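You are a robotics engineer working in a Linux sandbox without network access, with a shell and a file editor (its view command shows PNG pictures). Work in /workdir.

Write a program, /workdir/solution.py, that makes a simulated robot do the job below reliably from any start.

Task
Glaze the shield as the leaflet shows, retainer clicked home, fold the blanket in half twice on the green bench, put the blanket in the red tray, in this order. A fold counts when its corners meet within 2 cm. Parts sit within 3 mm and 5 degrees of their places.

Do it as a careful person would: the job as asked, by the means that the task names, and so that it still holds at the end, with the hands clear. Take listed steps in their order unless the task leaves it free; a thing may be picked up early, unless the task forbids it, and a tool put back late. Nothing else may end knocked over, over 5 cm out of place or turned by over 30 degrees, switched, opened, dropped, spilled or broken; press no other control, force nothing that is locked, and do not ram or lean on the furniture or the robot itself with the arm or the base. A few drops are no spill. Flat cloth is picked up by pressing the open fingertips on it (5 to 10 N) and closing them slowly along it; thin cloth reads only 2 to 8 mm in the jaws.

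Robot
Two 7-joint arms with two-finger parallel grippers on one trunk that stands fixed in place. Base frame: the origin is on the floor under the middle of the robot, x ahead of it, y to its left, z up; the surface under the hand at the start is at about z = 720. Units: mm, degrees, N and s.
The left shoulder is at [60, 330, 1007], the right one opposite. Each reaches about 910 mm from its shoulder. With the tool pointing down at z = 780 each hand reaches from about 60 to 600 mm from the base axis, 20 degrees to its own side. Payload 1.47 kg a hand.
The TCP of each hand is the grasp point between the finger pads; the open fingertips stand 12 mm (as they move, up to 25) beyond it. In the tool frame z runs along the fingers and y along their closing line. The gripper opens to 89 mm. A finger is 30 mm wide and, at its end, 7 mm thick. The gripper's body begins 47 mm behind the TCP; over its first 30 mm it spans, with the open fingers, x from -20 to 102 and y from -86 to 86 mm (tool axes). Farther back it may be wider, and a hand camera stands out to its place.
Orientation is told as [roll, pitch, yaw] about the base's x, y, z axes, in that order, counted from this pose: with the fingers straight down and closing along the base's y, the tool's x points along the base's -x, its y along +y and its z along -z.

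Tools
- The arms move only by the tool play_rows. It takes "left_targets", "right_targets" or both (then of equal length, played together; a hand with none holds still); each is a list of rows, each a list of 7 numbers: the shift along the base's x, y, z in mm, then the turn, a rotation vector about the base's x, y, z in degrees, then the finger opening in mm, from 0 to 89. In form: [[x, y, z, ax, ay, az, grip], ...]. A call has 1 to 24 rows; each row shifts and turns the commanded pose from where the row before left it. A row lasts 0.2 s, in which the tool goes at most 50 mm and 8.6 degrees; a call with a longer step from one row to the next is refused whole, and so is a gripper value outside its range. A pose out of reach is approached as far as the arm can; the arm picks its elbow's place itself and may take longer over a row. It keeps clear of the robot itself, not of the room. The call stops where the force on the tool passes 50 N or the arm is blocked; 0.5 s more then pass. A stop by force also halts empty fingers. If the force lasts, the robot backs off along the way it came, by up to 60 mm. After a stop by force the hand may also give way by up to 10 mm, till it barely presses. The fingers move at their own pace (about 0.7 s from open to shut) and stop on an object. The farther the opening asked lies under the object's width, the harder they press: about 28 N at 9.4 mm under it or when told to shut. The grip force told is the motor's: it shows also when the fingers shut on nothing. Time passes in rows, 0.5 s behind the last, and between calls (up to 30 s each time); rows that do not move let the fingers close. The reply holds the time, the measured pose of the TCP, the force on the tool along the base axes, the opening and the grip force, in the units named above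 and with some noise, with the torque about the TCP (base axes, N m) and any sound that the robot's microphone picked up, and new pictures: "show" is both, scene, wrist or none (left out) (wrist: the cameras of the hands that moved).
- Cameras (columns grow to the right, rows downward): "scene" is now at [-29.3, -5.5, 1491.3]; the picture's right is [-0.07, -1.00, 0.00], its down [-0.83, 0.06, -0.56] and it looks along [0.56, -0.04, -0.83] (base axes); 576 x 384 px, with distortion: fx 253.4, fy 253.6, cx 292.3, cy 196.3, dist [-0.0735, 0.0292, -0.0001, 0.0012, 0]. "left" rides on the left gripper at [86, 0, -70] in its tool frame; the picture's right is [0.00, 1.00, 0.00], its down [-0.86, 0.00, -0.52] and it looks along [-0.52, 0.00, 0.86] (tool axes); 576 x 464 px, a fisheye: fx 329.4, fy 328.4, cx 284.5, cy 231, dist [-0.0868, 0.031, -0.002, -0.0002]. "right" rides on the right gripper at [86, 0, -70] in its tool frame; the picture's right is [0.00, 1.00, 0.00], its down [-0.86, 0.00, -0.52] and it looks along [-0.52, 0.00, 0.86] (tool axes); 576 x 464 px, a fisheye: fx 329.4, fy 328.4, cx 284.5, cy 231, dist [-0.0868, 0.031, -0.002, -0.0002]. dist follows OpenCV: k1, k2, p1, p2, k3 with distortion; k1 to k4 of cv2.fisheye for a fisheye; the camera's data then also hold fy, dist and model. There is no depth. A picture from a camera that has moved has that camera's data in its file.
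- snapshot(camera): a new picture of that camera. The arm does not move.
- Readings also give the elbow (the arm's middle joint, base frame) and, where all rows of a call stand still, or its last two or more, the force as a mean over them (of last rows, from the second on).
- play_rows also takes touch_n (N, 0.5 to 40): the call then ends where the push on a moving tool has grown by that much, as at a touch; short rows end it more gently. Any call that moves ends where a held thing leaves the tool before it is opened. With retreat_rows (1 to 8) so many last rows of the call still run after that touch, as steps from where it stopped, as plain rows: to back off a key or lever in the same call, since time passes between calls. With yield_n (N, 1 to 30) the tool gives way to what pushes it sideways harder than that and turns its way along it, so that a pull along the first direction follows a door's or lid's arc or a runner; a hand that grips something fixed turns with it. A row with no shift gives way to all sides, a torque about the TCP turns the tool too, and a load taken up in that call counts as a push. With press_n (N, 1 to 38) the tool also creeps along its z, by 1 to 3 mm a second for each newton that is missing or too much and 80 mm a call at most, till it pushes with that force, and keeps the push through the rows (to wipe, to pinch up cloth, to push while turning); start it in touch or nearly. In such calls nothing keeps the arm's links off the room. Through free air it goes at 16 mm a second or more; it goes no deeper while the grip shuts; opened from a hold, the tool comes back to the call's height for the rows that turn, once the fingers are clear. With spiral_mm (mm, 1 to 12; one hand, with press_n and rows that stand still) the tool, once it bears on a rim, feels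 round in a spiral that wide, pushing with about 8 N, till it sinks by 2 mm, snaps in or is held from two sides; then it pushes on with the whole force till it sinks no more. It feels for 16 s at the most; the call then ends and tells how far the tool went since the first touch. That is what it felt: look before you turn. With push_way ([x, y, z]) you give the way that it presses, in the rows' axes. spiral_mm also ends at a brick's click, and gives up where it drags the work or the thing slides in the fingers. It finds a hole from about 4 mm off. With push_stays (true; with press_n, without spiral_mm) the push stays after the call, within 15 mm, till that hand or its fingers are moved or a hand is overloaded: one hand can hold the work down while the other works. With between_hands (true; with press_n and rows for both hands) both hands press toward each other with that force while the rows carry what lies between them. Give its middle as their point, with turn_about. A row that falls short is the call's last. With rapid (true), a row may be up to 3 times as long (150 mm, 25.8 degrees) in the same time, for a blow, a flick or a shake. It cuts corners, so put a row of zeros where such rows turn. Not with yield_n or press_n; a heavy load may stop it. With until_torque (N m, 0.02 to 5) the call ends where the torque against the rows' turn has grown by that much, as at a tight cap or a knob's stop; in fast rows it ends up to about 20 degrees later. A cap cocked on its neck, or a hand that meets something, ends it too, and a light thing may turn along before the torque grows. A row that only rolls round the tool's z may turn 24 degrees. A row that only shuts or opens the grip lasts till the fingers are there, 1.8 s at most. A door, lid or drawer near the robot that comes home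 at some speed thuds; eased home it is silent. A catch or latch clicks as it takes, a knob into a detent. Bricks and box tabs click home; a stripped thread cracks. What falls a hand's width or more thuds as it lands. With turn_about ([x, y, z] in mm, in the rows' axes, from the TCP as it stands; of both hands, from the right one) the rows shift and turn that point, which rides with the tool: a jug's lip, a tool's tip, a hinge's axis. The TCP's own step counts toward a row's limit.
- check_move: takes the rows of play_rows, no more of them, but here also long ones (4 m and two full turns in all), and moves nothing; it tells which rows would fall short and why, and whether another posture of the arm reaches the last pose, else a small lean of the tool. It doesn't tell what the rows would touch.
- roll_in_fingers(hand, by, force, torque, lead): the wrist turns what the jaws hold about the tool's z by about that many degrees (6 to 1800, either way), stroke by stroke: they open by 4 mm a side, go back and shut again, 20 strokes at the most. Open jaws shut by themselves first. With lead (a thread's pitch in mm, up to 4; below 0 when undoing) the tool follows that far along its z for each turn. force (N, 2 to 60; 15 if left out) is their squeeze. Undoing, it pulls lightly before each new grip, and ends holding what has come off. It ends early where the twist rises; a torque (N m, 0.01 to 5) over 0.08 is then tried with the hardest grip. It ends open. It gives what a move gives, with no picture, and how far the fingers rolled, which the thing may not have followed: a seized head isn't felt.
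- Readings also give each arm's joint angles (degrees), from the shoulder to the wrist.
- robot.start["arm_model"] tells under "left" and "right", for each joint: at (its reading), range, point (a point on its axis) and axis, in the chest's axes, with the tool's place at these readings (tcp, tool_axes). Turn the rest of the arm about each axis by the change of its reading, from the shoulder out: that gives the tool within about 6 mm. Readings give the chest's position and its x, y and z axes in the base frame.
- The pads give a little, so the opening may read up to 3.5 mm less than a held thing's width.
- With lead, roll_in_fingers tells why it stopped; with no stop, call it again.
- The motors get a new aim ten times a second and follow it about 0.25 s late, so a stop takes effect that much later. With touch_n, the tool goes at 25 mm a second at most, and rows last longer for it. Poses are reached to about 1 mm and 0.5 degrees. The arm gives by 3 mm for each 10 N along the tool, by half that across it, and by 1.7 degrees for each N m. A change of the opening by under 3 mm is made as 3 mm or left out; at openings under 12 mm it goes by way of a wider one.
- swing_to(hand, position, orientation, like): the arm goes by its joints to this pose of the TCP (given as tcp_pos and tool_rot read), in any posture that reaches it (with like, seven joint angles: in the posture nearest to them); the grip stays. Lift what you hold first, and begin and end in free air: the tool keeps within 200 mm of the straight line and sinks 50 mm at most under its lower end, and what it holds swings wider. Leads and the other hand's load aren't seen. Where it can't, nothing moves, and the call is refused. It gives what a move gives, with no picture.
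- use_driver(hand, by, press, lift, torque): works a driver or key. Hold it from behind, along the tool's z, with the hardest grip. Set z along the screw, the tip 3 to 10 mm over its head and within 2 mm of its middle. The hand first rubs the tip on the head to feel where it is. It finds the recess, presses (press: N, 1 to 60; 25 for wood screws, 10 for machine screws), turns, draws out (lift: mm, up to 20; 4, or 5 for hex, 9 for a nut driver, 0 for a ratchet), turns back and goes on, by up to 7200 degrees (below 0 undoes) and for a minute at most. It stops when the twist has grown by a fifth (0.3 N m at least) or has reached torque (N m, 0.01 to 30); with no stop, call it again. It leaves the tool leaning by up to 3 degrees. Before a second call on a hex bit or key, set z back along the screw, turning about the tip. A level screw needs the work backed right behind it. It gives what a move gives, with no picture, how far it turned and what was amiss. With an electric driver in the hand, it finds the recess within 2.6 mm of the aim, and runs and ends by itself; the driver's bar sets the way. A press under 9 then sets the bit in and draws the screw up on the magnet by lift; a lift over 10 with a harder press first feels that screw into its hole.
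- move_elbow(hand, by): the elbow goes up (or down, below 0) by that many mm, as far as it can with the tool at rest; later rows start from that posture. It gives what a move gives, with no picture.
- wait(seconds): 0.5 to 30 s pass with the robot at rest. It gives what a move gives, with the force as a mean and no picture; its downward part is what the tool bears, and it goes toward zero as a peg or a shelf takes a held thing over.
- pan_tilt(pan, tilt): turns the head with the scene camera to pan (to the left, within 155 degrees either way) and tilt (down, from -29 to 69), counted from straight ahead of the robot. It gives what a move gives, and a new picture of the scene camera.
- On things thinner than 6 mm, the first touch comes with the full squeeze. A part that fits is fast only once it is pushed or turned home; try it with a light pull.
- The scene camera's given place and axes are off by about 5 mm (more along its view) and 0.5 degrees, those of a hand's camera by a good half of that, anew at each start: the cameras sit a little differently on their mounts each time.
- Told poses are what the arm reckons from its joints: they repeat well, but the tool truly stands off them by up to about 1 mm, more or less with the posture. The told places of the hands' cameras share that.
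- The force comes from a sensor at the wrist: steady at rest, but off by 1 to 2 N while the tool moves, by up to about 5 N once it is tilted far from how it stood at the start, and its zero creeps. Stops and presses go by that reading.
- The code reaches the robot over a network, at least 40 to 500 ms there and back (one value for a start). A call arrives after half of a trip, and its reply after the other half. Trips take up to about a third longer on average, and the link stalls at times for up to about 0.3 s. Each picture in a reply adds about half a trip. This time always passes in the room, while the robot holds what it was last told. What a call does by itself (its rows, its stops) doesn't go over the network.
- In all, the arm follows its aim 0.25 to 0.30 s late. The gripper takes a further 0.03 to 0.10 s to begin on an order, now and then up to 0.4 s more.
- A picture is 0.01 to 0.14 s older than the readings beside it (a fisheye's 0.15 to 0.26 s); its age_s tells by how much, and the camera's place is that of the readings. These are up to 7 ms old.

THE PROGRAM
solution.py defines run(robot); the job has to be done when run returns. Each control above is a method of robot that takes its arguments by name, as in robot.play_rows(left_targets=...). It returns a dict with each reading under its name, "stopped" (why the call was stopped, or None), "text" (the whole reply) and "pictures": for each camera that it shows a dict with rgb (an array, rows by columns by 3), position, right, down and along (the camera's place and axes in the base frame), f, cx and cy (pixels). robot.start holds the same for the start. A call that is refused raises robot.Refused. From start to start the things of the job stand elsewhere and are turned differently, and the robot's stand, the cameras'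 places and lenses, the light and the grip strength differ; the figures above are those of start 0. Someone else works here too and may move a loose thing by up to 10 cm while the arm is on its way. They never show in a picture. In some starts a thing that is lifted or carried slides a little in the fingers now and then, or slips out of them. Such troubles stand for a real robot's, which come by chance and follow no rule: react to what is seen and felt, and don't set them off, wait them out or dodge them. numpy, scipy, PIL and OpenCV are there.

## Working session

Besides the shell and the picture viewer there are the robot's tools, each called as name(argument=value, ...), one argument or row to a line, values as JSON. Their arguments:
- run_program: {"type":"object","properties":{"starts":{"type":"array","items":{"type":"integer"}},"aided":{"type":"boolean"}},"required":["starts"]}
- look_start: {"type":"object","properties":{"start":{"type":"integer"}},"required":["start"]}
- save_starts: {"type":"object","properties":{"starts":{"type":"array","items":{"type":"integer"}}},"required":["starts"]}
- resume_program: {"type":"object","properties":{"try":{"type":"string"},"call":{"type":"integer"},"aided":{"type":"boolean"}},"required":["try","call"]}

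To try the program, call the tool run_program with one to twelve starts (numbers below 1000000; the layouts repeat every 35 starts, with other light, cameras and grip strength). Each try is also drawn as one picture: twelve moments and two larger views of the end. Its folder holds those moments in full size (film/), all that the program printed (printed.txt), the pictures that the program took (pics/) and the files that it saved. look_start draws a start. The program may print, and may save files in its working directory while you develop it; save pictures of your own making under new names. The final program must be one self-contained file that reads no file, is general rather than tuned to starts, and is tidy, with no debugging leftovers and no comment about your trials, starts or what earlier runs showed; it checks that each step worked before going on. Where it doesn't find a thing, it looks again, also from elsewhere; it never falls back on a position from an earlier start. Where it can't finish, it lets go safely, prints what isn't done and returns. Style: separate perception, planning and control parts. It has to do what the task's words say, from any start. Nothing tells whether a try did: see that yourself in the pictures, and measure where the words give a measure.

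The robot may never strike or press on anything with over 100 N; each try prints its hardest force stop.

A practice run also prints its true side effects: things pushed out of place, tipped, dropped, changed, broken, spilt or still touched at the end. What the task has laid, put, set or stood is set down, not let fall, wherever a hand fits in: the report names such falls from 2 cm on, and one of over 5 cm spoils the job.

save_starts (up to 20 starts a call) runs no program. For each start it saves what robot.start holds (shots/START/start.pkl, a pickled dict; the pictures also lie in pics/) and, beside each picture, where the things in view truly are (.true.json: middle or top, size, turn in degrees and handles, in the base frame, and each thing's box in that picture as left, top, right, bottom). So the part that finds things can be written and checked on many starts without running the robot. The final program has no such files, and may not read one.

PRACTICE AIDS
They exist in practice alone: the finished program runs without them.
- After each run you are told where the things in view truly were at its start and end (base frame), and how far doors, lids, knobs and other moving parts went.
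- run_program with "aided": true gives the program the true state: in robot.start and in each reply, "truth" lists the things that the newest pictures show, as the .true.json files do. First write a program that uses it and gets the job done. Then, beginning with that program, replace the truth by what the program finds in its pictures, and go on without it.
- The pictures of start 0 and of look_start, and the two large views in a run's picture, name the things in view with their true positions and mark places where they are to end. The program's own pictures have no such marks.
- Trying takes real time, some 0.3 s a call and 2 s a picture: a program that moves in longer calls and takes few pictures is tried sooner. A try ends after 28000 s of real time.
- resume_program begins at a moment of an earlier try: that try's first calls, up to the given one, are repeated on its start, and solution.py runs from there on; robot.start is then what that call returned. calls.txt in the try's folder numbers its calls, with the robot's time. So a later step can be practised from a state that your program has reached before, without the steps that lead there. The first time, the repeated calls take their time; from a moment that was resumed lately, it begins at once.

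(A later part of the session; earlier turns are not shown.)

```bash
cd /workdir; cat src/d_outline.py src/f_reach.py src/g_glplan.py src/g_clplan.py
```

```text
Vertex = namedtuple("Vertex", "xy inward angle blunt runs index")
Grip = namedtuple("Grip", "xy inward corner")
Patch = namedtuple("Patch", "centre axis size fill")


class Layout(namedtuple("Layout", "front left right tray")):
    """The bench's front edge, the bounds of the free strip of bench, and where the tray stands."""

    @property
    def middle(self):
        return (self.left + self.right) / 2

    def place(self, depth, aside=0.0):
        return np.array([self.front + depth, self.middle + aside])


def opened(mask, radius):
    return cv2.morphologyEx(mask.astype(np.uint8), cv2.MORPH_OPEN, disc(radius)) > 0


def enclose(grid, mask):
    """The smallest rectangle round a mask: its middle, its longer axis, its measures and how full it is."""
    centre, size, angle = cv2.minAreaRect(grid.xy[mask].astype(np.float32))
    size = np.array(size) + grid.step
    return Patch(np.array(centre), towards(angle + 90 * (size[1] > size[0])), np.sort(size)[::-1],
                 mask.sum() * grid.step ** 2 / size.prod())


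def find_tray(view, z):
    grid = Grid(view.origin[:2] + (150, 0), (400, 700), 3.0)
    red = largest_blob(opened(colour_classes(view.top(grid, z))["red"], 1))
    return grid, red if red.sum() * grid.step ** 2 > 9000 else None


def find_layout(view):
    grid, tray = find_tray(view, BENCH_Z)
    classes = colour_classes(view.top(grid, BENCH_Z))
    bench = opened(classes["bench"], 2)
    columns = np.flatnonzero(bench.sum(0) > 30)
    first = bench.argmax(0)[columns]
    shown = view.top(grid, BENCH_Z).max(-1)[np.maximum(first - 6, 0), columns] > 12
    if tray is None or shown.sum() < 40:
        return None
    front, right = np.percentile(grid.xy[first[shown], 0, 0], 30), np.percentile(grid.xy[tray][:, 1], 99.5)
    near = (grid.xy[..., 0] > front + 15) & (grid.xy[..., 0] < front + 420) & (grid.xy[..., 1] > right + 200)
    blanket = ndimage.binary_dilation(largest_blob(opened(classes["cloth"], 1)), disc(5))
    others = grid.xy[opened(classes["cloth"] | classes["mat"], 1) & near & ~blanket][:, 1]
    left = np.percentile(others, 1) if len(others) > 60 else right + 465
    return Layout(front, np.clip(left, right + 380, right + 520), right, enclose(grid, tray).centre)


class Outline:
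    """The blanket's outline on the bench, with its corners and straight edges."""

    SPACING = 2.0

    def __init__(self, view, grid, layout, z=BENCH_Z + 2):
        self.grid, self.top = grid, view.top(grid, z)
        classes = colour_classes(self.top)
        x, y = np.moveaxis(grid.xy, -1, 0)
        lens_stand = (y > layout.left) & (x < layout.front + 150)
        self.mask = ndimage.binary_fill_holes(largest_blob(opened(classes["cloth"] & ~lens_stand, 2.0 / grid.step)))
        self.area = self.mask.sum() * grid.step ** 2
        self.rim, self.seen, self.vertices = np.zeros((0, 2)), np.zeros(0, bool), []
        if self.area > 300:
            self.centre = grid.xy[self.mask].mean(0)
            self._trace(classes["bench"] | classes["red"] | classes["mat"] | (x < layout.front))
            self._find_vertices()

    def _trace(self, ground):
        contours = cv2.findContours(self.mask.astype(np.uint8), cv2.RETR_EXTERNAL, cv2.CHAIN_APPROX_NONE)[0]
        rim = ndimage.gaussian_filter1d(self.grid.place(max(contours, key=len)[:, 0, ::-1]), 1.0, axis=0, mode="wrap")
        if cv2.contourArea(rim.astype(np.float32), oriented=True) < 0:
            rim = rim[::-1]
        closed = np.vstack([rim, rim[:1]])
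        length = np.r_[0, np.cumsum(np.linalg.norm(np.diff(closed, axis=0), axis=1))]
        marks = np.arange(0, length[-1], self.SPACING)
        self.rim = np.column_stack([np.interp(marks, length, closed[:, k]) for k in (0, 1)])
        gap = ndimage.distance_transform_edt(~ndimage.binary_opening(ground)) * self.grid.step
        self.seen = ndimage.map_coordinates(gap, self.grid.cell(self.rim).T, order=1) < 9

    def stretch(self, index, first, last):
        """Rim points from `first` to `last` mm beyond the rim point `index`."""
        steps = np.linspace(first, last, int(abs(last - first) / self.SPACING) + 1) / self.SPACING
        return self.rim[(index + np.round(steps).astype(int)) % len(self.rim)]

    def run(self, index, way, slack=7.0):
        """How far the rim goes on straight from a rim point."""
        points = self.stretch(index, 0, way * min(420, len(self.rim) * self.SPACING / 2)) - self.rim[index]
        for count in range(8, len(points), 2):
            bow = np.abs(points[:count] @ across(unit(points[count]))).max()
            if bow > slack or not self.seen[(index + way * count) % len(self.rim)]:
                break
        return float(np.linalg.norm(points[min(count, len(points) - 1) - 2]))

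    def _find_vertices(self):
        back, ahead = (np.roll(self.rim, way * 11, 0) - self.rim for way in (1, -1))
        bend = wrap(np.degrees(np.arctan2(ahead[:, 1], ahead[:, 0]) - np.arctan2(-back[:, 1], -back[:, 0])))
        peaks = (bend == ndimage.maximum_filter1d(bend, 25, mode="wrap")) & (bend > 28)
        for index in np.flatnonzero(peaks & (ndimage.uniform_filter1d(self.seen * 1.0, 17, mode="wrap") > 0.8)):
            lines = [fit_line(self.stretch(index, way * 8, way * 44)) for way in (-1, 1)]
            angle = (heading(lines[0][1]) - heading(lines[1][1])) % 360
            meet = cross_lines(*lines) if 30 < angle < 150 else self.rim[index]
            blunt = float(np.linalg.norm(meet - self.rim[index]))
            self.vertices.append(Vertex(meet if blunt < 5 else self.rim[index],
                                        towards(heading(lines[1][1]) + angle / 2), angle, blunt,
                                        (self.run(index, -1), self.run(index, 1)), index))

    @property
    def corners(self):
        return [v for v in self.vertices if 68 < v.angle < 112 and v.blunt < 9]

    @property
    def patch(self):
        return enclose(self.grid, self.mask)

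    def edge_grip(self, index):
        middle, way = fit_line(self.stretch(index, -26, 26))
        return Grip(middle, across(way), False)

    def grip_near(self, grip, scope=50.0):
        """The same place on the rim as this outline shows it, or None."""
        if grip.corner:
            near = [v for v in self.vertices
                    if np.linalg.norm(v.xy - grip.xy) < scope and v.inward @ grip.inward > 0.6 and v.angle < 150]
            if near:
                best = min(near, key=lambda v: np.linalg.norm(v.xy - grip.xy) + 0.5 * v.angle)
                return Grip(best.xy, best.inward, True)
        for index in np.argsort(np.linalg.norm(self.rim - grip.xy, axis=1)):
            if np.linalg.norm(self.rim[index] - grip.xy) > scope:
                break
            if self.seen[index] and self.edge_grip(index).inward @ grip.inward > 0.5:
                return self.edge_grip(index)
        return None

    def between(self, a, b):
        """The rim from vertex a to vertex b, going round to the left."""
        return self.stretch(a.index, 0, (b.index - a.index) % len(self.rim) * self.SPACING)


def fit_line(points):
    """A point of the best line, and its direction from the first point to the last."""
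    middle = points.mean(0)
    way = np.linalg.svd(points - middle, full_matrices=False)[2][0]
    return middle, way if way @ (points[-1] - points[0]) >= 0 else -way


def cross_lines(first, second):
    (p, u), (q, v) = first, second
    return p + u * ((q - p) @ across(v)) / (u @ across(v))



# ---------------------------------------------------------------- planning

def shoulder(hand):
    return np.array([60.0, 330.0 * SIDE[hand], 1007.0])


def bearing(hand, p):
    return heading(np.asarray(p[:2]) - shoulder(hand)[:2])


def within_reach(hand, pose):
    """Whether the wrist stays near enough to the shoulder to leave the elbow some bend."""
    way = pose.axes[:, 2]
    out = pose.p - 247 * way - shoulder(hand)
    return np.hypot(out @ way, np.linalg.norm(np.cross(out, way)) - 76) < 636


def tip_reach(opening):
    """How far the fingertips stand beyond the TCP."""
    return float(np.interp(opening, [0, 15, 30, 50, 70, 89], [24.3, 24.8, 24.7, 22.6, 18.6, 12.0]))


def reaching(hand, tips, yaw, lean=(0.0, 0.0), way=None, opening=0.0):
    """The pose with the fingertips at this place, leaning along `way` as much more as the arm's reach asks."""
    way = towards(bearing(hand, tips)) if way is None else way
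    for extra in range(0, 62, 2):
        pose = Pose(tips, yaw, np.array(lean) + extra * way)
        pose = pose.shifted(*(-tip_reach(opening) * pose.axes[:, 2]))
        if within_reach(hand, pose):
            break
    return pose


def middle_yaw(hand, p):
    """The yaw at which the last joint stands in the middle of its range."""
    return bearing(hand, p) + 180 * SIDE[hand]


def workable_yaw(hand, p, yaw, near, period=180.0, room=155.0):
    """Of the yaws that grip alike, the nearest one that the last joint can reach."""
    middle = middle_yaw(hand, p)
    options = middle + wrap(yaw - middle, period) + period * np.arange(-2, 3)
    return float(min(options, key=lambda v: abs(v - near) + 100 * max(0, abs(v - middle) - room)))


def looking_at(hand, target, height, yaw, aside=0.0, slant=0.4):
    """The pose, `height` above a point, from which the hand's camera sees it well clear of the fingers."""
    place = target[:2] + towards(yaw) * (86 - slant * (height + 70)) + towards(yaw + 90) * aside
    return reaching(hand, at(place, target[2] + height - tip_reach(0)), yaw)


PLAY = 0.5
GRIP_WIDTH = 50.0
FINGER_HALF = 15.0


def grasp_shifts(part, pocket):
    """Places along the part to grip it, first those where the fingertips pass the pocket's walls."""
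    half = pocket.size[:2] / 2 - 1.5
    wall = [(x, side * half[1], 0) for x in np.arange(-half[0], half[0], 1.0) for side in (-1, 1) if abs(x) > NOTCH]
    wall += [(side * half[0], y, 0) for y in np.arange(-half[1], half[1], 1.0) for side in (-1, 1)]
    wall = part.local(pocket.point(wall))

    def merit(shift):
        gaps = np.maximum.reduce([np.abs(wall[:, 0] - shift) - FINGER_HALF, np.abs(np.abs(wall[:, 1]) - 31) - 7.5,
                                  -4 - wall[:, 2]])
        return min(gaps.min(), 2.5) - 0.03 * abs(shift)

    shifts = []
    for shift in sorted(range(-40, 41, 2), key=merit, reverse=True):
        if all(abs(shift - other) > 20 for other in shifts):
            shifts.append(shift)
    return shifts


def grasp_pose(hand, part, shift, follow=0.0):
    """The fingers astride the part's long edges, `shift` from its middle, in line with its slope.

    `follow` is the share of the part's sideways tilt that the tool takes on."""
    pitch, roll = np.clip(np.degrees(np.arcsin(part.axes[2, :2])), -25, 25)
    uphill_back = part.yaw + 180 * (pitch > 0)
    middle = middle_yaw(hand, part.centre)
    yaw = workable_yaw(hand, part.centre, part.yaw, middle + wrap(uphill_back - middle) * (abs(pitch) > 8))
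    lean = towards(part.yaw) * pitch * (abs(pitch) > 2) + towards(part.yaw + 90) * roll * follow
    pose = Pose(part.point([shift, 0, 0]), yaw, lean)
    sink = max((part.point([shift, side, -part.size[2] / 2]) - pose.p) @ pose.axes[:, 2] for side in (-25, 25))
    sink += -5.0 if part.size[2] > 8 else 2.0
    return pose.shifted(*(pose.axes[:, 2] * (sink - tip_reach(GRIP_WIDTH))))


def in_tool(pose, part):
    """The part in the tool's axes, its long axis pointing away from the camera."""
    part = part.facing(pose.yaw)
    return Box((part.centre - pose.p) @ pose.axes, pose.axes.T @ part.axes, part.size)


def in_room(pose, held):
    return Box(pose.p + pose.axes @ held.centre, pose.axes @ held.axes, held.size)


def tool_for(held, centre, axes, near_yaw):
    """The tool's pose that puts the held part there."""
    tool_axes = axes @ held.axes.T
    return Pose.of(centre - tool_axes @ held.centre, tool_axes, near_yaw)


def overhang(held):
    """How far the fingertips stand out under the held part."""
    return max(tip_reach(GRIP_WIDTH) - held.point([0, side, -held.size[2] / 2])[2] for side in (-25, 25))


def held_squarely(held):
    """Whether the fingers would pass through the pocket's notches and bring the part down to its seat."""
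    slant = np.degrees(np.arccos(min(abs(held.axes[2, 2]), 1)))
    return abs(held.centre[0]) < 3.0 and slant < 5 and overhang(held) < 4.3


def insertion_path(pocket, held, floor, yaw):
    """One corner dips into the pocket and slides into the pocket's corner; then the part is levelled and sunk."""
    corner = held.size / 2 * (-1, 1, -1)

    def tool(inset, height, pitch, roll):
        axes = pocket.axes @ turn([-roll, -pitch, 0])
        place = pocket.point([corner[0] - PLAY + inset, corner[1] + PLAY - inset, height])
        return tool_for(held, place - axes @ corner, axes, yaw)

    return [tool(2.0, 5, 2.5, 5), tool(2.0, -3, 2.5, 5), tool(-0.6, -3, 2.5, 5), tool(-0.8, -3, 0, 5),
            tool(-1.0, -3, 0, 0), tool(-0.6, floor - 3, 0, 0)]


BLANKET = 360.0
PINCH_DEPTH = 32.0
PINCH_OPENING = 45.0
HELD_INSIDE = 28.0
HANG_YAWS = {"left": 90.0, "right": -90.0}
FREE_DEPTH = 430.0


def pinch_pose(hand, grip, yaw, depth=PINCH_DEPTH, opening=PINCH_OPENING):
    """The open fingertips on the cloth. Far out the tool leans, but only about its closing line."""
    place = grip.xy + depth * grip.inward
    way = across(grip.inward) * np.sign(across(grip.inward) @ towards(bearing(hand, place)))
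    pose = reaching(hand, at(place, BENCH_Z), yaw, way=way, opening=opening)
    lean = np.linalg.norm(pose.lean)
    return pose.shifted(*(way * min(2 * lean, 10)), FINGER_HALF * np.sin(np.radians(lean)))


def grip_cost(hand, grip, layout):
    """How awkward this grip is for this hand."""
    pose = pinch_pose(hand, grip, heading(grip.inward) + 90)
    outer = grip.xy + (PINCH_DEPTH - 55) * grip.inward
    crowded = max(0, layout.right - outer[1]) * (outer[0] > layout.tray[0] - 160) + max(0, grip.xy[1] - layout.left)
    off_bench = max(0, layout.front + 2 - grip.xy[0]) + max(0, pose.p[0] + 70 - layout.front - FREE_DEPTH)
    lean = np.linalg.norm(pose.lean)
    return 4 * lean + 1000 * (lean > 30) + 6 * crowded + 10 * off_bench


def pinch_yaw(hand, grip, near):
    return workable_yaw(hand, grip.xy, heading(grip.inward) + 90, near, room=165)


def choose_edge(outline, layout):
    """The grips at both corners of the near edge, if that lies whole, straight and smooth."""
    for a, b in itertools.permutations(outline.corners, 2):
        line, rim = b.xy - a.xy, outline.between(a, b) - a.xy
        if (abs(np.linalg.norm(line) - BLANKET) < 20 and abs(wrap(heading(line) + 90)) < 30
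                and np.abs(rim @ across(unit(line))).max() < 16 and min(a.runs[0], b.runs[1]) > 60):
            grips = {"left": Grip(a.xy, a.inward, True), "right": Grip(b.xy, b.inward, True)}
            if max(grip_cost(hand, grips[hand], layout) for hand in HANDS) < 150:
                return grips
    return None


def choose_neighbour(hand, outline, layout, other):
    """The trailing corner that shares an edge with the corner in the other hand."""
    options = [(0.2 * min(sum(v.runs), 400) - abs(v.angle - 90) - 3 * v.blunt - 0.3 * (v.xy[0] - layout.front)
                - grip_cost(hand, Grip(v.xy, v.inward, True), layout), Grip(v.xy, v.inward, True))
               for v in outline.vertices
               if 170 < np.linalg.norm(v.xy - other[:2]) < BLANKET + 12 and v.xy[0] < other[0] - 90 and v.angle < 130]
    return max(options, key=lambda option: option[0])[1] if options else None


def tip_grips(outline):
    """Places to take a heap by, with their worth: the sharper the better."""
    for vertex in outline.vertices:
        yield 150 - max(vertex.angle, 75) - 2 * min(vertex.blunt, 15), Grip(vertex.xy, vertex.inward, True)
    for index in np.flatnonzero(outline.seen)[::15]:
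        yield -70, outline.edge_grip(index)


def choose_tip(outline, layout, dice):
    options = [(worth + dice() - grip_cost(hand, grip, layout) + 0.05 * SIDE[hand] * (grip.xy - outline.centre)[1],
                hand, grip) for worth, grip in tip_grips(outline) for hand in HANDS]
    return max(options, key=lambda option: option[0])[1:] if options else None


def choose_far_tip(hand, outline, layout, other):
    options = [(0.3 * worth + np.linalg.norm(grip.xy - other[:2]) - grip_cost(hand, grip, layout), grip)
               for worth, grip in tip_grips(outline) if np.linalg.norm(grip.xy - other[:2]) > 200]
    return max(options, key=lambda option: option[0])[1] if options else None


def pair_poses(centre, height, span, yaws, inward=0.0, angle=90.0):
    """Both hands' poses with their fingertips `span` apart and leaning towards each other."""
    return {hand: reaching(hand, at(centre + SIDE[hand] * towards(angle) * span / 2, BENCH_Z + height), yaws[hand],
                           -SIDE[hand] * towards(angle) * inward) for hand in HANDS}


def is_folded(outline, length, slack=22):
    """Whether the outline is that of the blanket folded to this length and half its width."""
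    if outline.area < 300:
        return False
    patch = outline.patch
    return np.abs(patch.size - (length, BLANKET / 2)).max() < slack and patch.fill > 0.86
```

```bash
cd /workdir; cat src/h_hands.py src/i_glaze.py
```

```text
# ----------------------------------------------------------------- control

class Hands:
    """Moves the arms by absolute poses and keeps the newest readings."""

    def __init__(self, robot):
        self.robot, self.reply = robot, robot.start
        self.grip = {hand: float(np.clip(self.width(hand), 0, 89)) for hand in HANDS}
        self.mounts, self.sounds = {}, []

    def width(self, hand):
        return float(self.reply[hand + "_grip_width"])

    def force(self, hand):
        return np.array(self.reply[hand + "_force"], float)

    def pose(self, hand):
        p = np.array(self.reply[hand + "_tcp_pos"], float)
        axes = Rotation.from_euler("xyz", self.reply[hand + "_tool_rot"], degrees=True).as_matrix() @ TOOL_DOWN
        return Pose.of(p, axes, middle_yaw(hand, p) + SIDE[hand] * self.reply[hand + "_joint angles"][6])

    def play(self, rows, **options):
        self.reply = self.robot.play_rows(**{hand + "_targets": [[float(v) for v in row] for row in rows[hand]]
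                                             for hand in rows}, **options)
        for hand in rows:
            self.grip[hand] = float(rows[hand][-1][6])
        if self.reply.get("heard"):
            self.sounds.append(str(self.reply["heard"]))
        return self.reply["stopped"]

    def follow(self, ways, step=45.0, twist=8.4, grips=None, rest=0, show=None, **options):
        """Takes the hands together through their lists of poses; returns why it stopped, if it did."""
        grips = {**self.grip, **(grips or {})}
        now = {hand: self.pose(hand) for hand in ways}
        rows = {hand: [] for hand in ways}
        for goals in zip(*ways.values()):
            goals = dict(zip(ways, goals))
            count = int(np.ceil(max(max(np.linalg.norm(goals[h].p - now[h].p) / step,
                                        np.hypot(goals[h].yaw - now[h].yaw,
                                                 np.linalg.norm(goals[h].lean - now[h].lean)) / twist,
                                        0.5) for h in ways)))
            while True:
                leg = {h: self._rows(now[h], goals[h], count, grips[h]) for h in ways}
                if max(np.linalg.norm(row[3:6]) for h in ways for row in leg[h]) <= twist + 0.1:
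                    break
                count += 1
            for hand in ways:
                rows[hand] += leg[hand]
            now = goals
        for hand in ways:
            rows[hand] += [[0] * 6 + [grips[hand]]] * rest
        for first in range(0, len(rows[hand]), 24):
            if show and first + 24 >= len(rows[hand]):
                options["show"] = show
            stopped = self.play({h: rows[h][first:first + 24] for h in ways}, **options)
            if stopped:
                return stopped
        return None

    @staticmethod
    def _rows(start, goal, count, grip):
        poses = [start.blend(goal, k / count) for k in range(count + 1)]
        return [[*(b.p - a.p), *Rotation.from_matrix(b.axes @ a.axes.T).as_rotvec(degrees=True), grip]
                for a, b in zip(poses, poses[1:])]

    def go(self, hand, *poses, grip=None, **options):
        return self.follow({hand: poses}, grips=None if grip is None else {hand: grip}, **options)

    def hurry(self, hand, *poses, **options):
        """A quicker move for an empty hand in free air."""
        return self.go(hand, *poses, step=75.0, twist=20.0, rapid=True, **options)

    def swing(self, hand, pose):
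        """Goes to a pose with the elbow up and the last joint on the side that the pose's yaw asks for."""
        like = [-SIDE[hand] * bearing(hand, pose.p), 10, 0, 110, 0, 60,
                SIDE[hand] * (pose.yaw - middle_yaw(hand, pose.p))]
        angles = Rotation.from_matrix(pose.axes @ TOOL_DOWN).as_euler("xyz", degrees=True)
        self.reply = self.robot.swing_to(hand=hand, position=[float(v) for v in pose.p],
                                         orientation=[float(v) for v in angles], like=[float(v) for v in like])

    def travel(self, hand, pose, grip=None, look=False):
        """A long move of an empty hand, which also brings an elbow that has wandered back up."""
        if abs(self.reply[hand + "_joint angles"][2]) > 35:
            try:
                self.swing(hand, pose)
            except self.robot.Refused:
                pass
        return self.look_from(hand, pose, grip=grip) if look else self.hurry(hand, pose, grip=grip)

    def tips(self, hand):
        pose = self.pose(hand)
        return pose.p + tip_reach(self.width(hand)) * pose.axes[:, 2]

    def set_grip(self, grips, rate=100.0, rest=1, **options):
        count = int(np.ceil(max(abs(grips[h] - self.grip[h]) for h in grips) / rate)) or 1
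        return self.play({h: [[0] * 6 + [g] for g in [*np.linspace(self.grip[h], grips[h], count + 1)[1:]]
                              + [grips[h]] * rest] for h in grips}, **options)

    def rest(self, hand, rows=2, **options):
        return self.play({hand: [[0] * 6 + [self.grip[hand]]] * rows}, **options)

    def view(self, hand):
        """The picture of the hand's camera, placed by the tool's pose and the camera's mount."""
        if hand not in self.reply.get("pictures", {}):
            self.rest(hand, show="wrist")
        view, pose = View(self.reply["pictures"][hand]), self.pose(hand)
        offset, axes = self.mounts.setdefault(hand, ((view.origin - pose.p) @ pose.axes, view.axes @ pose.axes))
        view.origin, view.axes = pose.p + pose.axes @ offset, axes @ pose.axes.T
        return view

    def remount(self, hand, change):
        offset, axes = self.mounts[hand]
        self.mounts[hand] = offset + change[:3] @ axes, turn(change[3:]) @ axes

    def look_from(self, hand, *poses, grip=None):
        """Takes an empty hand there and looks."""
        self.hurry(hand, *poses, grip=grip, rest=3, show="wrist")
        return self.view(hand)

    def scene(self):
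        return View(self.robot.snapshot(camera="scene")["pictures"]["scene"])


class Glazier:
    """Fills the shield's pocket with the left hand. Heights in the pocket are counted from its rim."""

    HAND = "left"
    ORDER = ("cover", "filter", "cover", "retainer")
    CARRY_Z = BENCH_Z + 82

    def __init__(self, hands):
        self.hands, self.bench, self.pocket = hands, None, None
        self.rim_z = RIM_Z

    def glaze(self):
        self.find_pocket()
        self.calibrate_camera()
        self.calibrate_fingers()
        floor = -POCKET_DEPTH
        for kind in self.ORDER:
            floor = self.fit_part(kind, floor)

    def fit_part(self, kind, floor):
        """Brings one part to its seat, from wherever it lies or falls; returns the new height of the stack."""
        stand, hint, in_the_way = None, None, False
        for attempt in range(12):
            part = self.find_part(kind, hint, in_the_way)
            stand = part if stand is None else stand
            held = self.pick(part, attempt)
            hint = part.centre if held is None else self.deliver(kind, held, floor, stand)
            note("ATTEMPT", kind, attempt, held is not None, hint)
            in_the_way = False
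            if np.linalg.norm(self.pocket.local(hint)[:2]) < 100:
                if hint is not self.pocket.centre:
                    self.check_pocket()
                rise = self.feel_stack() - floor
                note("RISE", kind, rise)
                if kind == "retainer":
                    seated = abs(rise - PART_SIZE[kind][2]) < 2.3 and (self.clicked() or self.press_home())
                else:
                    seated = abs(rise - PART_SIZE[kind][2]) < 1.0
                self.rise()
                if seated:
                    return floor + rise
                in_the_way = rise > 1.0
        raise Trouble(f"the {kind} would not go into the shield")

    def holding(self):
        return 43 < self.hands.width(self.HAND) < 54 and self.hands.grip[self.HAND] < 43

    def clicked(self):
        return any(word in sound for sound in self.hands.sounds for word in ("snap", "click"))

    def pocket_yaw(self):
        yaw = workable_yaw(self.HAND, self.pocket.centre, self.pocket.yaw, 90)
        self.pocket = self.pocket.facing(yaw)
        return yaw

    def look_at(self, target, height, yaw=180.0, aside=0.0):
        pose = looking_at(self.HAND, at(target, BENCH_Z), height, yaw, aside)
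        if self.holding():
            self.hands.go(self.HAND, pose, rest=3, show="wrist")
            return self.hands.view(self.HAND)
        return self.hands.look_from(self.HAND, pose, grip=max(self.hands.grip[self.HAND], 60))

    def measure_pocket(self, guess):
        yaw = workable_yaw(self.HAND, guess.centre, guess.yaw, 90)
        view = self.look_at(guess.centre, 110, yaw, 80 * self.holding())
        box, _, share = fit_box([view], "pocket", self.bench, guess, [12, 12, 3 * (self.pocket is None), 0, 0, 5])
        note("pocket", box.centre, box.yaw, share)
        return Box.level(at(box.centre, self.rim_z), box.yaw, box.size).facing(yaw), share

    def find_pocket(self):
        places = [(520, 330), (620, 150), (620, 480), (500, -50)]
        for place in places if self.pocket is None else [self.pocket.centre] + places:
            view = self.look_at(place, 380 if self.pocket is None else 200, aside=80 * self.holding())
            self.bench = bench_colour(view) if self.bench is None else self.bench
            if self.bench is None:
                continue
            for _, box in candidates([view], "pocket", self.bench, Grid(view.origin, 400, 2.0), [self.rim_z],
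                                     least=0.25)[:2]:
                if within_reach(self.HAND, Pose(box.centre, 0)):
                    box, share = self.measure_pocket(box)
                    if share > (0.7 if self.pocket is None else 0.45):
                        self.pocket = box
                        return
        raise Trouble("the shield's pocket was not found")

    def check_pocket(self):
        """Makes sure that the pocket, which a part may partly hide, is still in its place."""
        box, share = self.measure_pocket(self.pocket)
        if share > 0.7:
            self.pocket = box
        elif share < 0.25:
            self.find_pocket()

    def calibrate_camera(self):
        """Looks at the pocket from several sides to learn how the camera sits on its mount."""
        for _ in range(3):
            yaw = self.pocket_yaw()
            views = [self.look_at(self.pocket.centre, *where)
                     for where in ((130, yaw, 60), (110, yaw + 90), (100, yaw + 180), (80, yaw))]
            pocket, mount, share = fit_box(views, "pocket", self.bench, self.pocket, [10, 10, 0, 0, 0, 5],
                                           [3, 3, 3, 0.4, 0.4, 0.4])
            note("calibrated", pocket.centre, pocket.yaw, mount, share)
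            if share > 0.85:
                self.hands.remount(self.HAND, mount)
                self.pocket = pocket
                return
            self.find_pocket()
        raise Trouble("the pocket could not be measured")

    def calibrate_fingers(self):
        """Feels the empty pocket's ledge, so that the camera and the fingertips count heights alike."""
        for _ in range(3):
            error = self.feel_stack() + POCKET_DEPTH
            self.rise()
            note("fingers", error)
            if abs(error) < 4.5:
                self.rim_z += error
                self.pocket = self.pocket._replace(centre=at(self.pocket.centre, self.rim_z))
                self.hands.remount(self.HAND, np.r_[self.hands.mounts[self.HAND][1] @ (0, 0, -error), 0, 0, 0])
                return
            self.find_pocket()
        raise Trouble("the pocket's ledge could not be felt")

    def feel_stack(self):
        """Sets the fingertips on the margins of what lies in the pocket and returns its height."""
        hands, hand = self.hands, self.HAND
        rim = Pose(self.pocket.centre, self.pocket_yaw()).shifted(dz=tip_reach(40))
        above = hands.pose(hand).p[2] - rim.p[2]
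        hands.go(hand, rim.shifted(dz=np.clip(above, 4, 22) if above < 15 else 22), step=25)
        hands.set_grip({hand: 40}, rest=0)
        hands.go(hand, rim.shifted(dz=-POCKET_DEPTH - 6), step=3, touch_n=3, rest=2)
        pose = hands.pose(hand)
        note("felt", pose.p - rim.p, hands.width(hand), hands.force(hand))
        return pose.p[2] - tip_reach(hands.width(hand)) - self.rim_z

    def find_part(self, kind, hint, on_pocket):
        """Looks where the part was last, then all round the shield, and measures it from close by."""
        middle = self.pocket.centre[:2]
        places = [(middle + shift, height) for shift, height in
                  (((-110, -110), 290), ((-110, 60), 240), ((-60, -300), 290), ((60, -100), 330), ((-120, -30), 170))]
        if hint is not None:
            places = [(hint, 190), (hint, 130)] + places
        for place, height in places:
            view = self.look_at(place, height)
            found = candidates([view], kind, self.bench, Grid(place, 1.1 * height + 40, 2.0),
                               BENCH_Z + np.array([4, 14, 26]), least=0.4 if hint is None else 0.25)
            found = [(score, box) for score, box in found[:8] if self.may_lie(box, on_pocket, 10)]
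            if hint is not None:
                found.sort(key=lambda pair: np.linalg.norm((pair[1].centre - hint)[:2]) - 200 * pair[0])
            note("candidates", kind, [(round(float(s), 2), b.centre.round().tolist()) for s, b in found[:4]])
            for _, box in found[:3]:
                part = self.measure_part(kind, box)
                if part is not None and self.may_lie(part, on_pocket, 0):
                    return part
        raise Trouble(f"no {kind} was found")

    def may_lie(self, box, on_pocket, doubt):
        """Whether a part can lie there, given whether the fingers felt one in the pocket's way."""
        off = np.linalg.norm(self.pocket.local(box.centre)[:2])
        reachable = np.linalg.norm(box.centre[:2] - shoulder(self.HAND)[:2]) > 200
        return off < 85 + doubt if on_pocket else off > 15 - doubt and reachable

    def measure_part(self, kind, box):
        yaw = workable_yaw(self.HAND, box.centre, box.yaw, 180)
        views = [self.look_at(box.centre, box.centre[2] - BENCH_Z + 105, yaw, aside) for aside in (-35, 35)]
        part, share = locate_part(views, kind, self.bench, box)
        note("measured", kind, None if part is None else (part.centre, round(part.yaw, 1), round(part.tilt, 1)), share)
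        return part if share > 0.6 else None

    def pick(self, part, attempt):
        """Grips the part by its long edges and lifts it; returns how it lies in the hand."""
        hands, hand = self.hands, self.HAND
        shifts = grasp_shifts(part, self.pocket)
        for shift in np.roll(shifts, -(attempt // 2) * (attempt % 2)):
            pose = grasp_pose(hand, part, shift)
            back = -pose.axes[:, 2]
            hands.go(hand, pose.shifted(*(45 * back)), pose.shifted(*(12 * back)), grip=60, step=25, rest=1)
            touched = hands.go(hand, pose, step=2.5, touch_n=3, rest=1)
            short = (hands.pose(hand).p - pose.p) @ back
            if short < 1.5 + part.size[2] / 2:
                hands.set_grip({hand: 38}, rate=6, **({"press_n": 8} if touched else {}))
                note("grip", shift, bool(touched), short, hands.width(hand), hands.force(hand), hands.pose(hand).p - pose.p)
                held = in_tool(hands.pose(hand), part)
                if self.holding():
                    self.rise()
                    return held._replace(centre=held.centre * (1, 0, 1))
                self.let_go()
                return None
            note("touched early", shift, short)
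            hands.go(hand, pose.shifted(*(45 * back)), step=25)
        self.rise()
        return None

    def rise(self):
        pose = self.hands.pose(self.HAND)
        self.hands.go(self.HAND, pose.with_z(max(pose.p[2] + 20, self.CARRY_Z)), step=25)

    def let_go(self):
        self.hands.set_grip({self.HAND: 58}, rate=10)
        self.rise()

    def deliver(self, kind, held, floor, stand):
        """Takes a held part into the pocket, or back to its stand; returns where it left the hand."""
        for _ in range(3):
            held = self.carry(kind, held)
            if not self.holding():
                return self.hands.pose(self.HAND).p
            if not held_squarely(held):
                break
            if self.insert(kind, held, floor):
                self.hands.set_grip({self.HAND: 58}, rate=10)
                pose = self.hands.pose(self.HAND)
                self.pocket = self.pocket._replace(centre=at(in_room(pose, held).centre, self.rim_z))
                self.hands.go(self.HAND, pose.with_z(self.rim_z + tip_reach(40) + 4 + 10 * (kind == "retainer")))
                return self.pocket.centre
            self.rise()
        return self.put_back(held, stand) if self.holding() else self.hands.pose(self.HAND).p

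    def carry(self, kind, held):
        """Brings the part over the pocket and measures both."""
        for _ in range(3):
            yaw = self.pocket_yaw()
            if self.holding():
                self.hands.go(self.HAND, Pose(at(self.pocket.point([36, 0, 0]), self.CARRY_Z), yaw),
                              step=35, rest=3, show="wrist")
            if not self.holding():
                break
            view, pose = self.hands.view(self.HAND), self.hands.pose(self.HAND)
            part, share = locate_held(view, kind, self.bench, in_room(pose, held))
            held = in_tool(pose, part) if share > 0.5 else held
            pocket, _, seen = fit_box([view], "pocket", self.bench, self.pocket, [6, 6, 0, 0, 0, 2],
                                      usable=lambda marks: marks[:, 0] < -NOTCH)
            note("carry", held.centre, Rotation.from_matrix(TOOL_DOWN @ held.axes).as_rotvec(degrees=True), share,
                 "over", overhang(held), "pocket", pocket.centre - self.pocket.centre, pocket.yaw, seen)
            if seen > 0.7:
                self.pocket = pocket
            if seen > 0.7 or not held_squarely(held):
                break
            self.find_pocket()
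        return held

    def insert(self, kind, held, floor):
        """Lowers the held part into the pocket; tells whether it came down between the walls."""
        hands, hand = self.hands, self.HAND
        path = insertion_path(self.pocket, held, floor, hands.pose(hand).yaw)
        hands.go(hand, path[0].shifted(dz=10), path[0], step=20, rest=1)
        if not self.holding():
            return False
        stopped = hands.go(hand, *path[1:], step=1.4, twist=1.1, touch_n=6)
        bottom = self.pocket.local(in_room(hands.pose(hand), held).point([0, 0, -held.size[2] / 2]))
        note("inserted", stopped and stopped[:60], "gap", bottom[2] - floor, bottom, hands.force(hand))
        if not self.holding() or bottom[2] > min(floor + max(overhang(held), 1.0) + 2.5, -1.0):
            return False
        if kind == "retainer":
            self.press_home()
        return True

    def press_home(self):
        self.hands.rest(self.HAND, 14, press_n=35)
        note("press", self.hands.force(self.HAND), self.hands.sounds)
        return self.clicked()

    def put_back(self, held, stand):
        """Sets the held part down level where it came from, to be gripped anew."""
        hands, hand = self.hands, self.HAND
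        yaw = workable_yaw(hand, stand.centre, stand.yaw, 180)
        pose = tool_for(held, stand.centre, turn([0, 0, yaw]), yaw)
        for goal, options in ((pose.with_z(self.CARRY_Z), dict(step=30)), (pose.shifted(dz=15), dict(step=30)),
                              (pose.shifted(dz=-15), dict(step=2.5, touch_n=3))):
            if self.holding():
                hands.go(hand, goal, **options)
        place = hands.pose(hand).p
        self.let_go()
        return place
```

```bash
cd /workdir; cat src/j_fold.py src/dev.py src/x_a.py
```

```text
class Folder:
    """Spreads the blanket, folds it twice and lays it in the tray."""

    def __init__(self, hands):
        self.hands, self.layout = hands, None
        self.random = np.random.default_rng(0)

    def holding(self, *hands):
        return all(0.9 < self.hands.width(hand) < 25 for hand in hands or HANDS)

    def overview(self, place, hand=None, height=455.0):
        """A picture from high above the bench, by the camera of the nearer hand if none is named."""
        if hand is None:
            hand = "left" if place[1] > 0 else "right"
            if self.layout is not None:
                self.park(OTHER[hand])
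        place = at(np.add(place, (86, 0)), BENCH_Z + height)
        yaw = SIDE[hand] * max(0, SIDE[hand] * bearing(hand, place) + 20)
        return self.hands.travel(hand, reaching(hand, place, yaw), grip=PINCH_OPENING, look=True)

    def find_layout(self):
        for place in ((290, 0), (240, -200), (240, 150)):
            self.layout = find_layout(self.overview(place))
            if self.layout is not None:
                self.layout = find_layout(self.overview(self.layout.place(10))) or self.layout
                note("layout", self.layout)
                return
        raise Trouble("the bench's edge and the tray were not found")

    def park(self, hand):
        pose = Pose(at(self.layout.place(110, 340 * SIDE[hand]), BENCH_Z + 230), 90 * SIDE[hand])
        if np.linalg.norm(self.hands.pose(hand).p - pose.p) > 10:
            self.hands.travel(hand, pose, grip=PINCH_OPENING)

    def survey(self):
        for aside in (0, -200, 200):
            view = self.overview(self.layout.place(10, aside))
            outline = Outline(view, Grid(self.layout.place(230, aside), (290, 380), 1.5), self.layout)
            if outline.area > 8000:
                self.spy("survey", outline)
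                return outline
        raise Trouble("the blanket was not found")

    def look_at(self, hand, place, yaw, height=150.0, half=110.0):
        view = self.hands.look_from(hand, looking_at(hand, at(place, BENCH_Z), height, yaw, slant=0.25),
                                    grip=PINCH_OPENING)
        return Outline(view, Grid(place, half, half / 110), self.layout)

    def together(self, *steps, **options):
        """Takes both hands through these pairs of poses; tells whether both still hold the blanket."""
        stopped = self.hands.follow({hand: [step[hand] for step in steps] for hand in HANDS}, **options)
        note("together", stopped and stopped[:70], [self.hands.width(h) for h in HANDS])
        return self.holding()

    def pinch(self, hand, grip, yaw, tries=3):
        """Looks at a place on the rim and pinches it up; returns the grip as it was found, or None."""
        for attempt in range(tries):
            grip = self.look_at(hand, grip.xy + 8 * grip.inward, yaw).grip_near(grip)
            if grip is None:
                break
            yaw += wrap(heading(grip.inward) + 90 - yaw, 180)
            if self.close_on(hand, pinch_pose(hand, grip, yaw, PINCH_DEPTH + 4 * attempt)):
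                return grip
        return None

    CLOSING = 0

    def close_on(self, hand, pose, opening=PINCH_OPENING, press=7):
        """Presses the open fingertips on the cloth and closes them slowly along it."""
        hands = self.hands
        hands.go(hand, pose.shifted(dz=70), pose.shifted(dz=16), grip=opening, step=35)
        if np.linalg.norm(hands.pose(hand).p - pose.shifted(dz=16).p) < 12:
            hands.go(hand, pose.shifted(dz=-6), step=5, touch_n=3)
            if self.CLOSING:
                rows = [[*(0.6 * (-1) ** k * pose.axes[:, 0]), 0, 0, 0, width]
                        for k, width in enumerate([*np.linspace(opening, 0, 7)[1:], 0, 0, 0, 0])]
            else:
                rows = [[0] * 6 + [width] for width in np.linspace(opening, 0, 4)[1:]]
            hands.play({hand: rows}, press_n=press,
                       **({"push_way": [0, 0, -1]} if np.linalg.norm(pose.lean) > 5 else {}))
            hands.go(hand, hands.pose(hand).shifted(dz=28), step=15)
        note("pinch", hand, pose.p, pose.lean, hands.width(hand))
        if not self.holding(hand) or hands.width(hand) < 1.4:
            self.let_go(hand)
        return self.holding(hand)

    def let_go(self, *hands):
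        self.hands.set_grip({hand: PINCH_OPENING for hand in hands}, rate=25, rest=0)
        poses = {hand: self.hands.pose(hand) for hand in hands}
        self.hands.follow({hand: [reaching(hand, at(self.hands.tips(hand), max(pose.p[2] + 20, BENCH_Z + 130)), pose.yaw)]
                           for hand, pose in poses.items()})

    def free_hands(self):
        """Opens the hands that are shut on nothing; returns those that hold the blanket."""
        for hand in HANDS:
            if not self.holding(hand) and self.hands.grip[hand] < PINCH_OPENING:
                self.let_go(hand)
        return [hand for hand in HANDS if self.holding(hand)]

    def take_tip(self, dice):
        choice = choose_tip(self.survey(), self.layout, dice)
        if choice is not None:
            hand, grip = choice
            self.park(OTHER[hand])
            self.pinch(hand, grip, pinch_yaw(hand, grip, 90 * SIDE[hand]))

    def draw_out(self, holder):
        """Lifts the blanket by one hand and draws it out on the bench; returns the end that trails."""
        hands, free, side = self.hands, OTHER[holder], SIDE[holder]
        self.park(free)
        way = [(self.layout.place(200, -90 * side), 230), (self.layout.place(190, -140 * side), 420),
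               (self.layout.place(190, 190 * side), 140)]
        hands.go(holder, *(reaching(holder, at(place, BENCH_Z + height), 90 * side) for place, height in way))
        if not self.holding(holder):
            return None
        outline = self.look_at(free, self.layout.place(190, -90 * side), -90 * side, 240, 200)
        return choose_far_tip(free, outline, self.layout, hands.tips(holder))

    def hang(self, reach):
        """Lifts the blanket clear of the bench and draws it taut; returns the hands' distance, or None."""
        hands, goal = self.hands, self.layout.place(130)
        tips = {hand: hands.tips(hand) for hand in HANDS}
        line, centre = (tips["left"] - tips["right"])[:2], (tips["left"] + tips["right"])[:2] / 2
        span, start = max(np.linalg.norm(line) - 8, 170), {hand: hands.pose(hand).yaw for hand in HANDS}
        steps = [pair_poses(centre + share * (goal - centre), height, span,
                            {hand: start[hand] + share * (HANG_YAWS[hand] - start[hand]) for hand in HANDS},
                            15 + 15 * share, heading(line) + share * wrap(90 - heading(line)))
                 for share, height in ((0.15, 150), (0.55, 290), (1.0, 390))]
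        if not (self.together(*steps) and self.together(pair_poses(goal, 390, min(span + reach, 440), HANG_YAWS, 30),
                                                         step=5, touch_n=3)):
            return None
        span = np.linalg.norm(hands.tips("left") - hands.tips("right"))
        note("stretched", span, hands.force("left"), hands.force("right"))
        return span - 8

    def draw_over_edge(self, span, *ending):
        """Lets the blanket hang in front of the bench and draws it up over the edge, which smooths it."""
        way = ((-55, 390, 30), (-55, 240, 30), (60, 180, 30), (345, 120, 25), *ending)
        return self.together(*(pair_poses(self.layout.place(depth), height, span, HANG_YAWS, lean)
                               for depth, height, lean in way))

    def spread(self):
        """Goes from corner to corner of the blanket till a whole edge trails; returns the grips at its ends."""
        hands, draped = self.hands, False
        for turn in range(self.TURNS):
            self.spy("turn")
            holders = self.free_hands()
            if not holders:
                self.take_tip(lambda: self.random.uniform(0, 8 * turn))
                draped = False
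                continue
            holder, free, grip = holders[0], OTHER[holders[0]], None
            if draped:
                view = self.overview(self.layout.place(20, 60 * SIDE[free]), free, 370)
                outline = Outline(view, Grid(self.layout.place(200), (250, 300), 1.25), self.layout)
                edge = choose_edge(outline, self.layout)
                grip = choose_neighbour(free, outline, self.layout, hands.tips(holder))
                self.spy("survey", outline, list(edge.values()) if edge else [grip] if grip else [])
                if edge is not None:
                    self.let_go(holder)
                    return edge
            keeper, grip = (holder, self.draw_out(holder)) if grip is None else (free, grip)
            draped = False
            if grip is not None and self.pinch(free, grip, pinch_yaw(free, grip, HANG_YAWS[free])):
                span = self.hang(130)
                draped = span and self.draw_over_edge(span, (375, 30, 12))
                if draped:
                    self.let_go(OTHER[keeper])
        raise Trouble("the blanket could not be spread")

    def take_edge(self, grips):
        """Pinches both corners of the near edge."""
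        self.park("left")
        return all(self.pinch(hand, grips[hand], pinch_yaw(hand, grips[hand], 45 * SIDE[hand])) for hand in HANDS[::-1])

    def fold_back(self, span):
        """Brings the held edge back over the trailing one and sets corner on corner."""
        hands = self.hands
        turned = {hand: 45 * SIDE[hand] for hand in HANDS}
        if not self.together(pair_poses(self.layout.place(250), 115, span, HANG_YAWS, 20),
                             pair_poses(self.layout.place(145), 70, span, turned), step=35, rest=3, show="wrist"):
            return False
        self.spy("hover")
        corners = {}
        for hand in HANDS:
            expected = self.layout.place(55, SIDE[hand] * BLANKET / 2)
            outline = Outline(hands.view(hand), Grid(expected, 110, 1.0), self.layout)
            near = [v.xy for v in outline.corners
                    if np.linalg.norm(v.xy - expected) < 65 and v.inward @ towards(-45 * SIDE[hand]) > 0.9]
            note("target", hand, expected, [(v.xy, round(v.angle), round(v.blunt)) for v in outline.vertices])
            if near:
                corners[hand] = min(near, key=lambda xy: xy[0])
        if len(corners) < 2 or abs(np.linalg.norm(corners["left"] - corners["right"]) - BLANKET) > 22:
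            return False
        line = corners["left"] - corners["right"]
        centre = (corners["left"] + corners["right"]) / 2 - HELD_INSIDE * across(unit(line))
        turned = {hand: turned[hand] + heading(line) - 90 for hand in HANDS}
        self.together(*(pair_poses(centre, height, span + 2, turned, 0, heading(line)) for height in (35, 9)), step=15)
        self.spy("placed")
        self.let_go(*HANDS)
        return True

    def first_fold(self):
        for _ in range(4):
            span = self.take_edge(self.spread()) and self.hang(50)
            if span and self.draw_over_edge(span) and self.fold_back(span):
                outline = self.survey()
                if is_folded(outline, BLANKET, 45):
                    return outline
            if self.holding():
                self.together(pair_poses(self.layout.place(200), 150, 250, HANG_YAWS, 20))
                self.let_go(max(HANDS, key=self.hands.width))
        raise Trouble("the blanket could not be folded")

    TURNS = 12

    def spy(self, *a):
        pass

    def second_fold(self, outline, along=70.0, depth=PINCH_DEPTH, opening=PINCH_OPENING, press=7, scoop=0.0):
        """Folds the strip's right end over onto its left end."""
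        hands, patch = self.hands, outline.patch
        axis = patch.axis * np.sign(patch.axis[1])
        back = -across(axis)
        ends = {hand: Grip(patch.centre + SIDE[hand] * axis * patch.size[0] / 2 + back * (along - patch.size[1] / 2),
                           -SIDE[hand] * axis, False) for hand in HANDS}
        yaw = pinch_yaw("right", ends["right"], -180)
        self.park("left")
        grip = self.look_at("right", ends["right"].xy, yaw).grip_near(ends["right"], 25)
        if grip is None:
            return False
        grip = grip._replace(inward=axis)
        pose = pinch_pose("right", grip, yaw, depth, opening)
        pose = reaching("right", at(grip.xy + depth * axis, BENCH_Z), yaw, scoop * axis, opening=opening) if scoop else pose
        if not self.close_on("right", pose, opening, press):
            return False
        self.spy("pinched", outline)
        end = self.look_at("left", ends["left"].xy, 180).grip_near(ends["left"], 40) or ends["left"]
        self.park("left")
        inside = depth + opening / 2 - 2
        goal, radius = end.xy - inside * axis, BLANKET / 2 - inside
        way = ((1.55, 0.55), (1.0, 0.85), (0.35, 0.55), (0.05, 0.3))
        hands.go("right", *(reaching("right", at(goal - axis * radius * back, BENCH_Z + radius * up), yaw)
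                            for back, up in way), reaching("right", at(goal, BENCH_Z + 13), yaw), step=25)
        self.spy("over", outline)
        self.let_go("right")
        return True

    def stow(self, outline, depth=18.0, opening=60.0, press=7, scoop=0.0):
        """Takes the folded blanket by its spine and lays it in the tray."""
        hands, patch = self.hands, outline.patch
        self.park("left")
        grid, red = find_tray(hands.look_from("right", looking_at("right", at(self.layout.tray, BENCH_Z), 380, -90, slant=0.2)),
                              BENCH_Z + 35)
        tray = enclose(grid, red)
        note("tray", tray)
        axis = towards(90 + wrap(heading(patch.axis), 90))
        spine = Grip(patch.centre - axis * patch.size.mean() / 2, axis, False)
        yaw = pinch_yaw("right", spine, -180)
        grip = self.look_at("right", spine.xy, yaw).grip_near(spine, 30)
        if grip is None:
            return False
        pose = reaching("right", at(grip.xy + depth * axis, BENCH_Z), yaw, scoop * axis, opening=opening)
        if not self.close_on("right", pose, opening, press):
            return False
        way = towards(90 + wrap(heading(tray.axis), 90))
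        yaw += heading(way) - heading(axis)
        hands.go("right", reaching("right", at(grip.xy + 70 * axis, BENCH_Z + 150), yaw),
                 reaching("right", at(grip.xy + 70 * axis, BENCH_Z + 240), yaw), step=30)
        self.spy("lifted", outline)
        hands.go("right", *(reaching("right", at(tray.centre + way * aside, BENCH_Z + height), yaw, -lean * way)
                            for aside, height, lean in ((110, 240, 0), (95, 185, 0), (-60, 50, 15), (-75, 22, 20))), step=30)
        self.let_go("right")
        return True

# ---- development aids
import os, time, traceback, pickle
np.set_printoptions(precision=1, suppress=True, linewidth=220)
T0 = time.time()
try: START = int(os.getcwd().split('start')[-1].split('_')[0])
except Exception: START = -1
def note(*a):
    with open('log.txt', 'a') as f: print(*[('%.2f' % v if isinstance(v, (float, np.floating)) else v) for v in a], file=f)
class Spy:
    def __init__(s, robot): s._r = robot; s.start = robot.start; s.Refused = robot.Refused; s.n = 0; s.truth = robot.start.get('truth', []); s.t = robot.start['time_s']; s.seen = {}; s.keep(s.truth); s.nv = 0
    def keep(s, tr):
        for n in {t['name'] for t in tr}: s.seen[n] = [t for t in tr if t['name'] == n]
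    def __getattr__(s, name):
        def call(**k):
            t0 = time.time(); r = getattr(s._r, name)(**k); s.n += 1
            if 'truth' in r: s.truth = r['truth']; s.keep(s.truth)
            hs = [h for h in HANDS if h + '_targets' in k or k.get('hand') == h]
            line = '#%d %s %s t=%s w=%.0f(+%.0f)' % (s.n, name, {a: b for a, b in k.items() if not a.endswith('targets') and a not in ('position', 'orientation', 'like')}, r.get('time_s'), time.time() - T0, time.time() - t0)
            for h in hs:
                if h + '_tcp_pos' in r:
                    line += '\n    %s n=%d p%s r%s F%s w%s/%s q%s' % (h[0], len(k.get(h + '_targets', [])), r[h + '_tcp_pos'], r[h + '_tool_rot'], r[h + '_force'], r[h + '_grip_width'], r[h + '_gripper_force'], np.round(r[h + '_joint angles']).astype(int))
            if r.get('stopped'): line += '\n    STOP ' + r['stopped'][:200]
            extra = [l for l in r.get('text', '').split('\n') if l and not l.startswith(('left_', 'right_', 'chest', 'head', 'time_s', 'left joints', 'right joints', 'stopped'))]
            if extra: line += '\n    TEXT ' + ' | '.join(extra)[:400]
            for t in r.get('truth', []):
                if t['name'] == 'blanket' and getattr(s, 'cl', None) != t['own_corners']:
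                    s.cl = t['own_corners']; line += '\n    cloth %s %s %s' % (np.array(t['own_corners']).astype(int).tolist(), t['lies_open'], t['top_z'])
            with open('calls.log', 'a') as f: print(line, file=f)
            for c, p in r.get('pictures', {}).items():
                s.nv += 1
                d = {a: (np.asarray(b).tolist()) for a, b in p.items() if a != 'rgb'}
                d['truth'] = r.get('truth'); d['reading'] = {a: b for a, b in r.items() if a.startswith(('left_', 'right_'))}
                os.makedirs('v', exist_ok=True)
                import json; json.dump(d, open('v/%03d_%s.json' % (s.n, c), 'w')); cv2.imwrite('v/%03d_%s.png' % (s.n, c), np.asarray(p['rgb'])[..., ::-1])
            return r
        return call
    def get(s, name): return s.seen.get(name, [])
    def corners(s): return np.array(s.get('blanket')[0]['own_corners'])
    def shield(s):
        t = s.get('blanket tray')[0]['top']; return np.array([t[0] + 96, t[1] + 725.])
def guarded(fn):
    def run(robot):
        try: fn(Spy(robot))
        except BaseException: note('CRASH', traceback.format_exc())
    return run

def parts(robot): return [(u['name'][:6], u['centre'], u['yaw'], u['tilt']) for n in ('cover lens', 'filter lens', 'lens retainer', 'hand shield') for u in robot.get(n)]
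def draw(o, marks=(), truth=()):
    im = o.top.astype(np.uint8)[::-1, ::-1, ::-1].copy(); H, W = im.shape[:2]
    def px(p): c = o.grid.cell(p); return (int(W - 1 - c[1] + .5), int(H - 1 - c[0] + .5))
    for p, s in zip(o.rim, o.seen):
        if not s: cv2.circle(im, px(p), 0, (0, 0, 255), 1)
    for m in marks: cv2.circle(im, px(m), 6, (255, 0, 255), 2)
    for k, m in enumerate(truth): cv2.putText(im, str(k), (px(m)[0] - 4, px(m)[1] + 4), 0, 0.45, (0, 255, 255), 1)
    for v in o.vertices:
        cv2.line(im, px(v.xy), px(v.xy + v.inward * 15), (255, 255, 0), 1)
        q = px(v.xy); cv2.putText(im, '%d/%d %d %d' % (v.angle, v.blunt, *v.runs), (min(max(q[0] - 40, 0), im.shape[1] - 110), max(q[1] - 8, 10)), 0, 0.38, (255, 255, 255), 1)
    return im
def gaps(c):
    c = np.array(c)[:, :2]; return [int(np.linalg.norm(c[a] - c[b])) for a, b in ((0, 1), (1, 2), (2, 3), (3, 0), (0, 2), (1, 3))]
class DevFolder(Folder):
    LIMIT = 1e9
    def spy(s, what, o=None, grips=()):
        r = s.hands.robot
        if what == 'turn':
            if time.time() - T0 > s.LIMIT: raise Trouble('time')
            return
        if what in ('placed', 'lifted'): s.hands.play({h: [[0] * 6 + [s.hands.grip[h]]] for h in HANDS}, show='both')
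        try: c = r.corners()
        except Exception: c = np.zeros((0, 3))
        note('##', what, 'call', r.n, 't', s.hands.reply['time_s'], 'w', int(time.time() - T0), c.astype(int).tolist(), gaps(c) if len(c) else '', *([s.hands.tips(h).round() for h in HANDS] if what in ('placed', 'hover') else [o.patch.size, round(o.patch.fill, 2)] if what == 'survey' and o.area > 300 else []))
        if what == 'survey':
            os.makedirs('o', exist_ok=True); cv2.imwrite('o/%03d.png' % r.n, draw(o, [g.xy for g in grips], c))
def begin(robot):
    H = Hands(robot); note('S', robot.shield())
    H.swing('right', Pose([380, -400, 1100], -90)); H.swing('left', Pose([480, 330, 1100], 180))
    return H
def glazing(robot, H, G=None):
    G = G or Glazier(H)
    try: G.glaze()
    finally:
        G.look_at(G.pocket.centre, 100, 90); note('END', parts(robot), H.reply['time_s'])
def clear_retainer(robot, H):
    t = robot.get('lens retainer')[0]; c = np.array(t['centre']); y = workable_yaw('left', c, t['yaw'], 180); S = robot.shield()
    H.hurry('left', Pose(at(c, 830), y), grip=75); H.go('left', Pose(at(c, 748), y)); H.set_grip({'left': 38})
    g = S + (-280, 190); H.go('left', Pose(at(c, 830), y), Pose(at(g, 830), 180), Pose(at(g, 750), 180)); H.set_grip({'left': 65}); H.hurry('left', Pose(at(g, 950), 180))
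```

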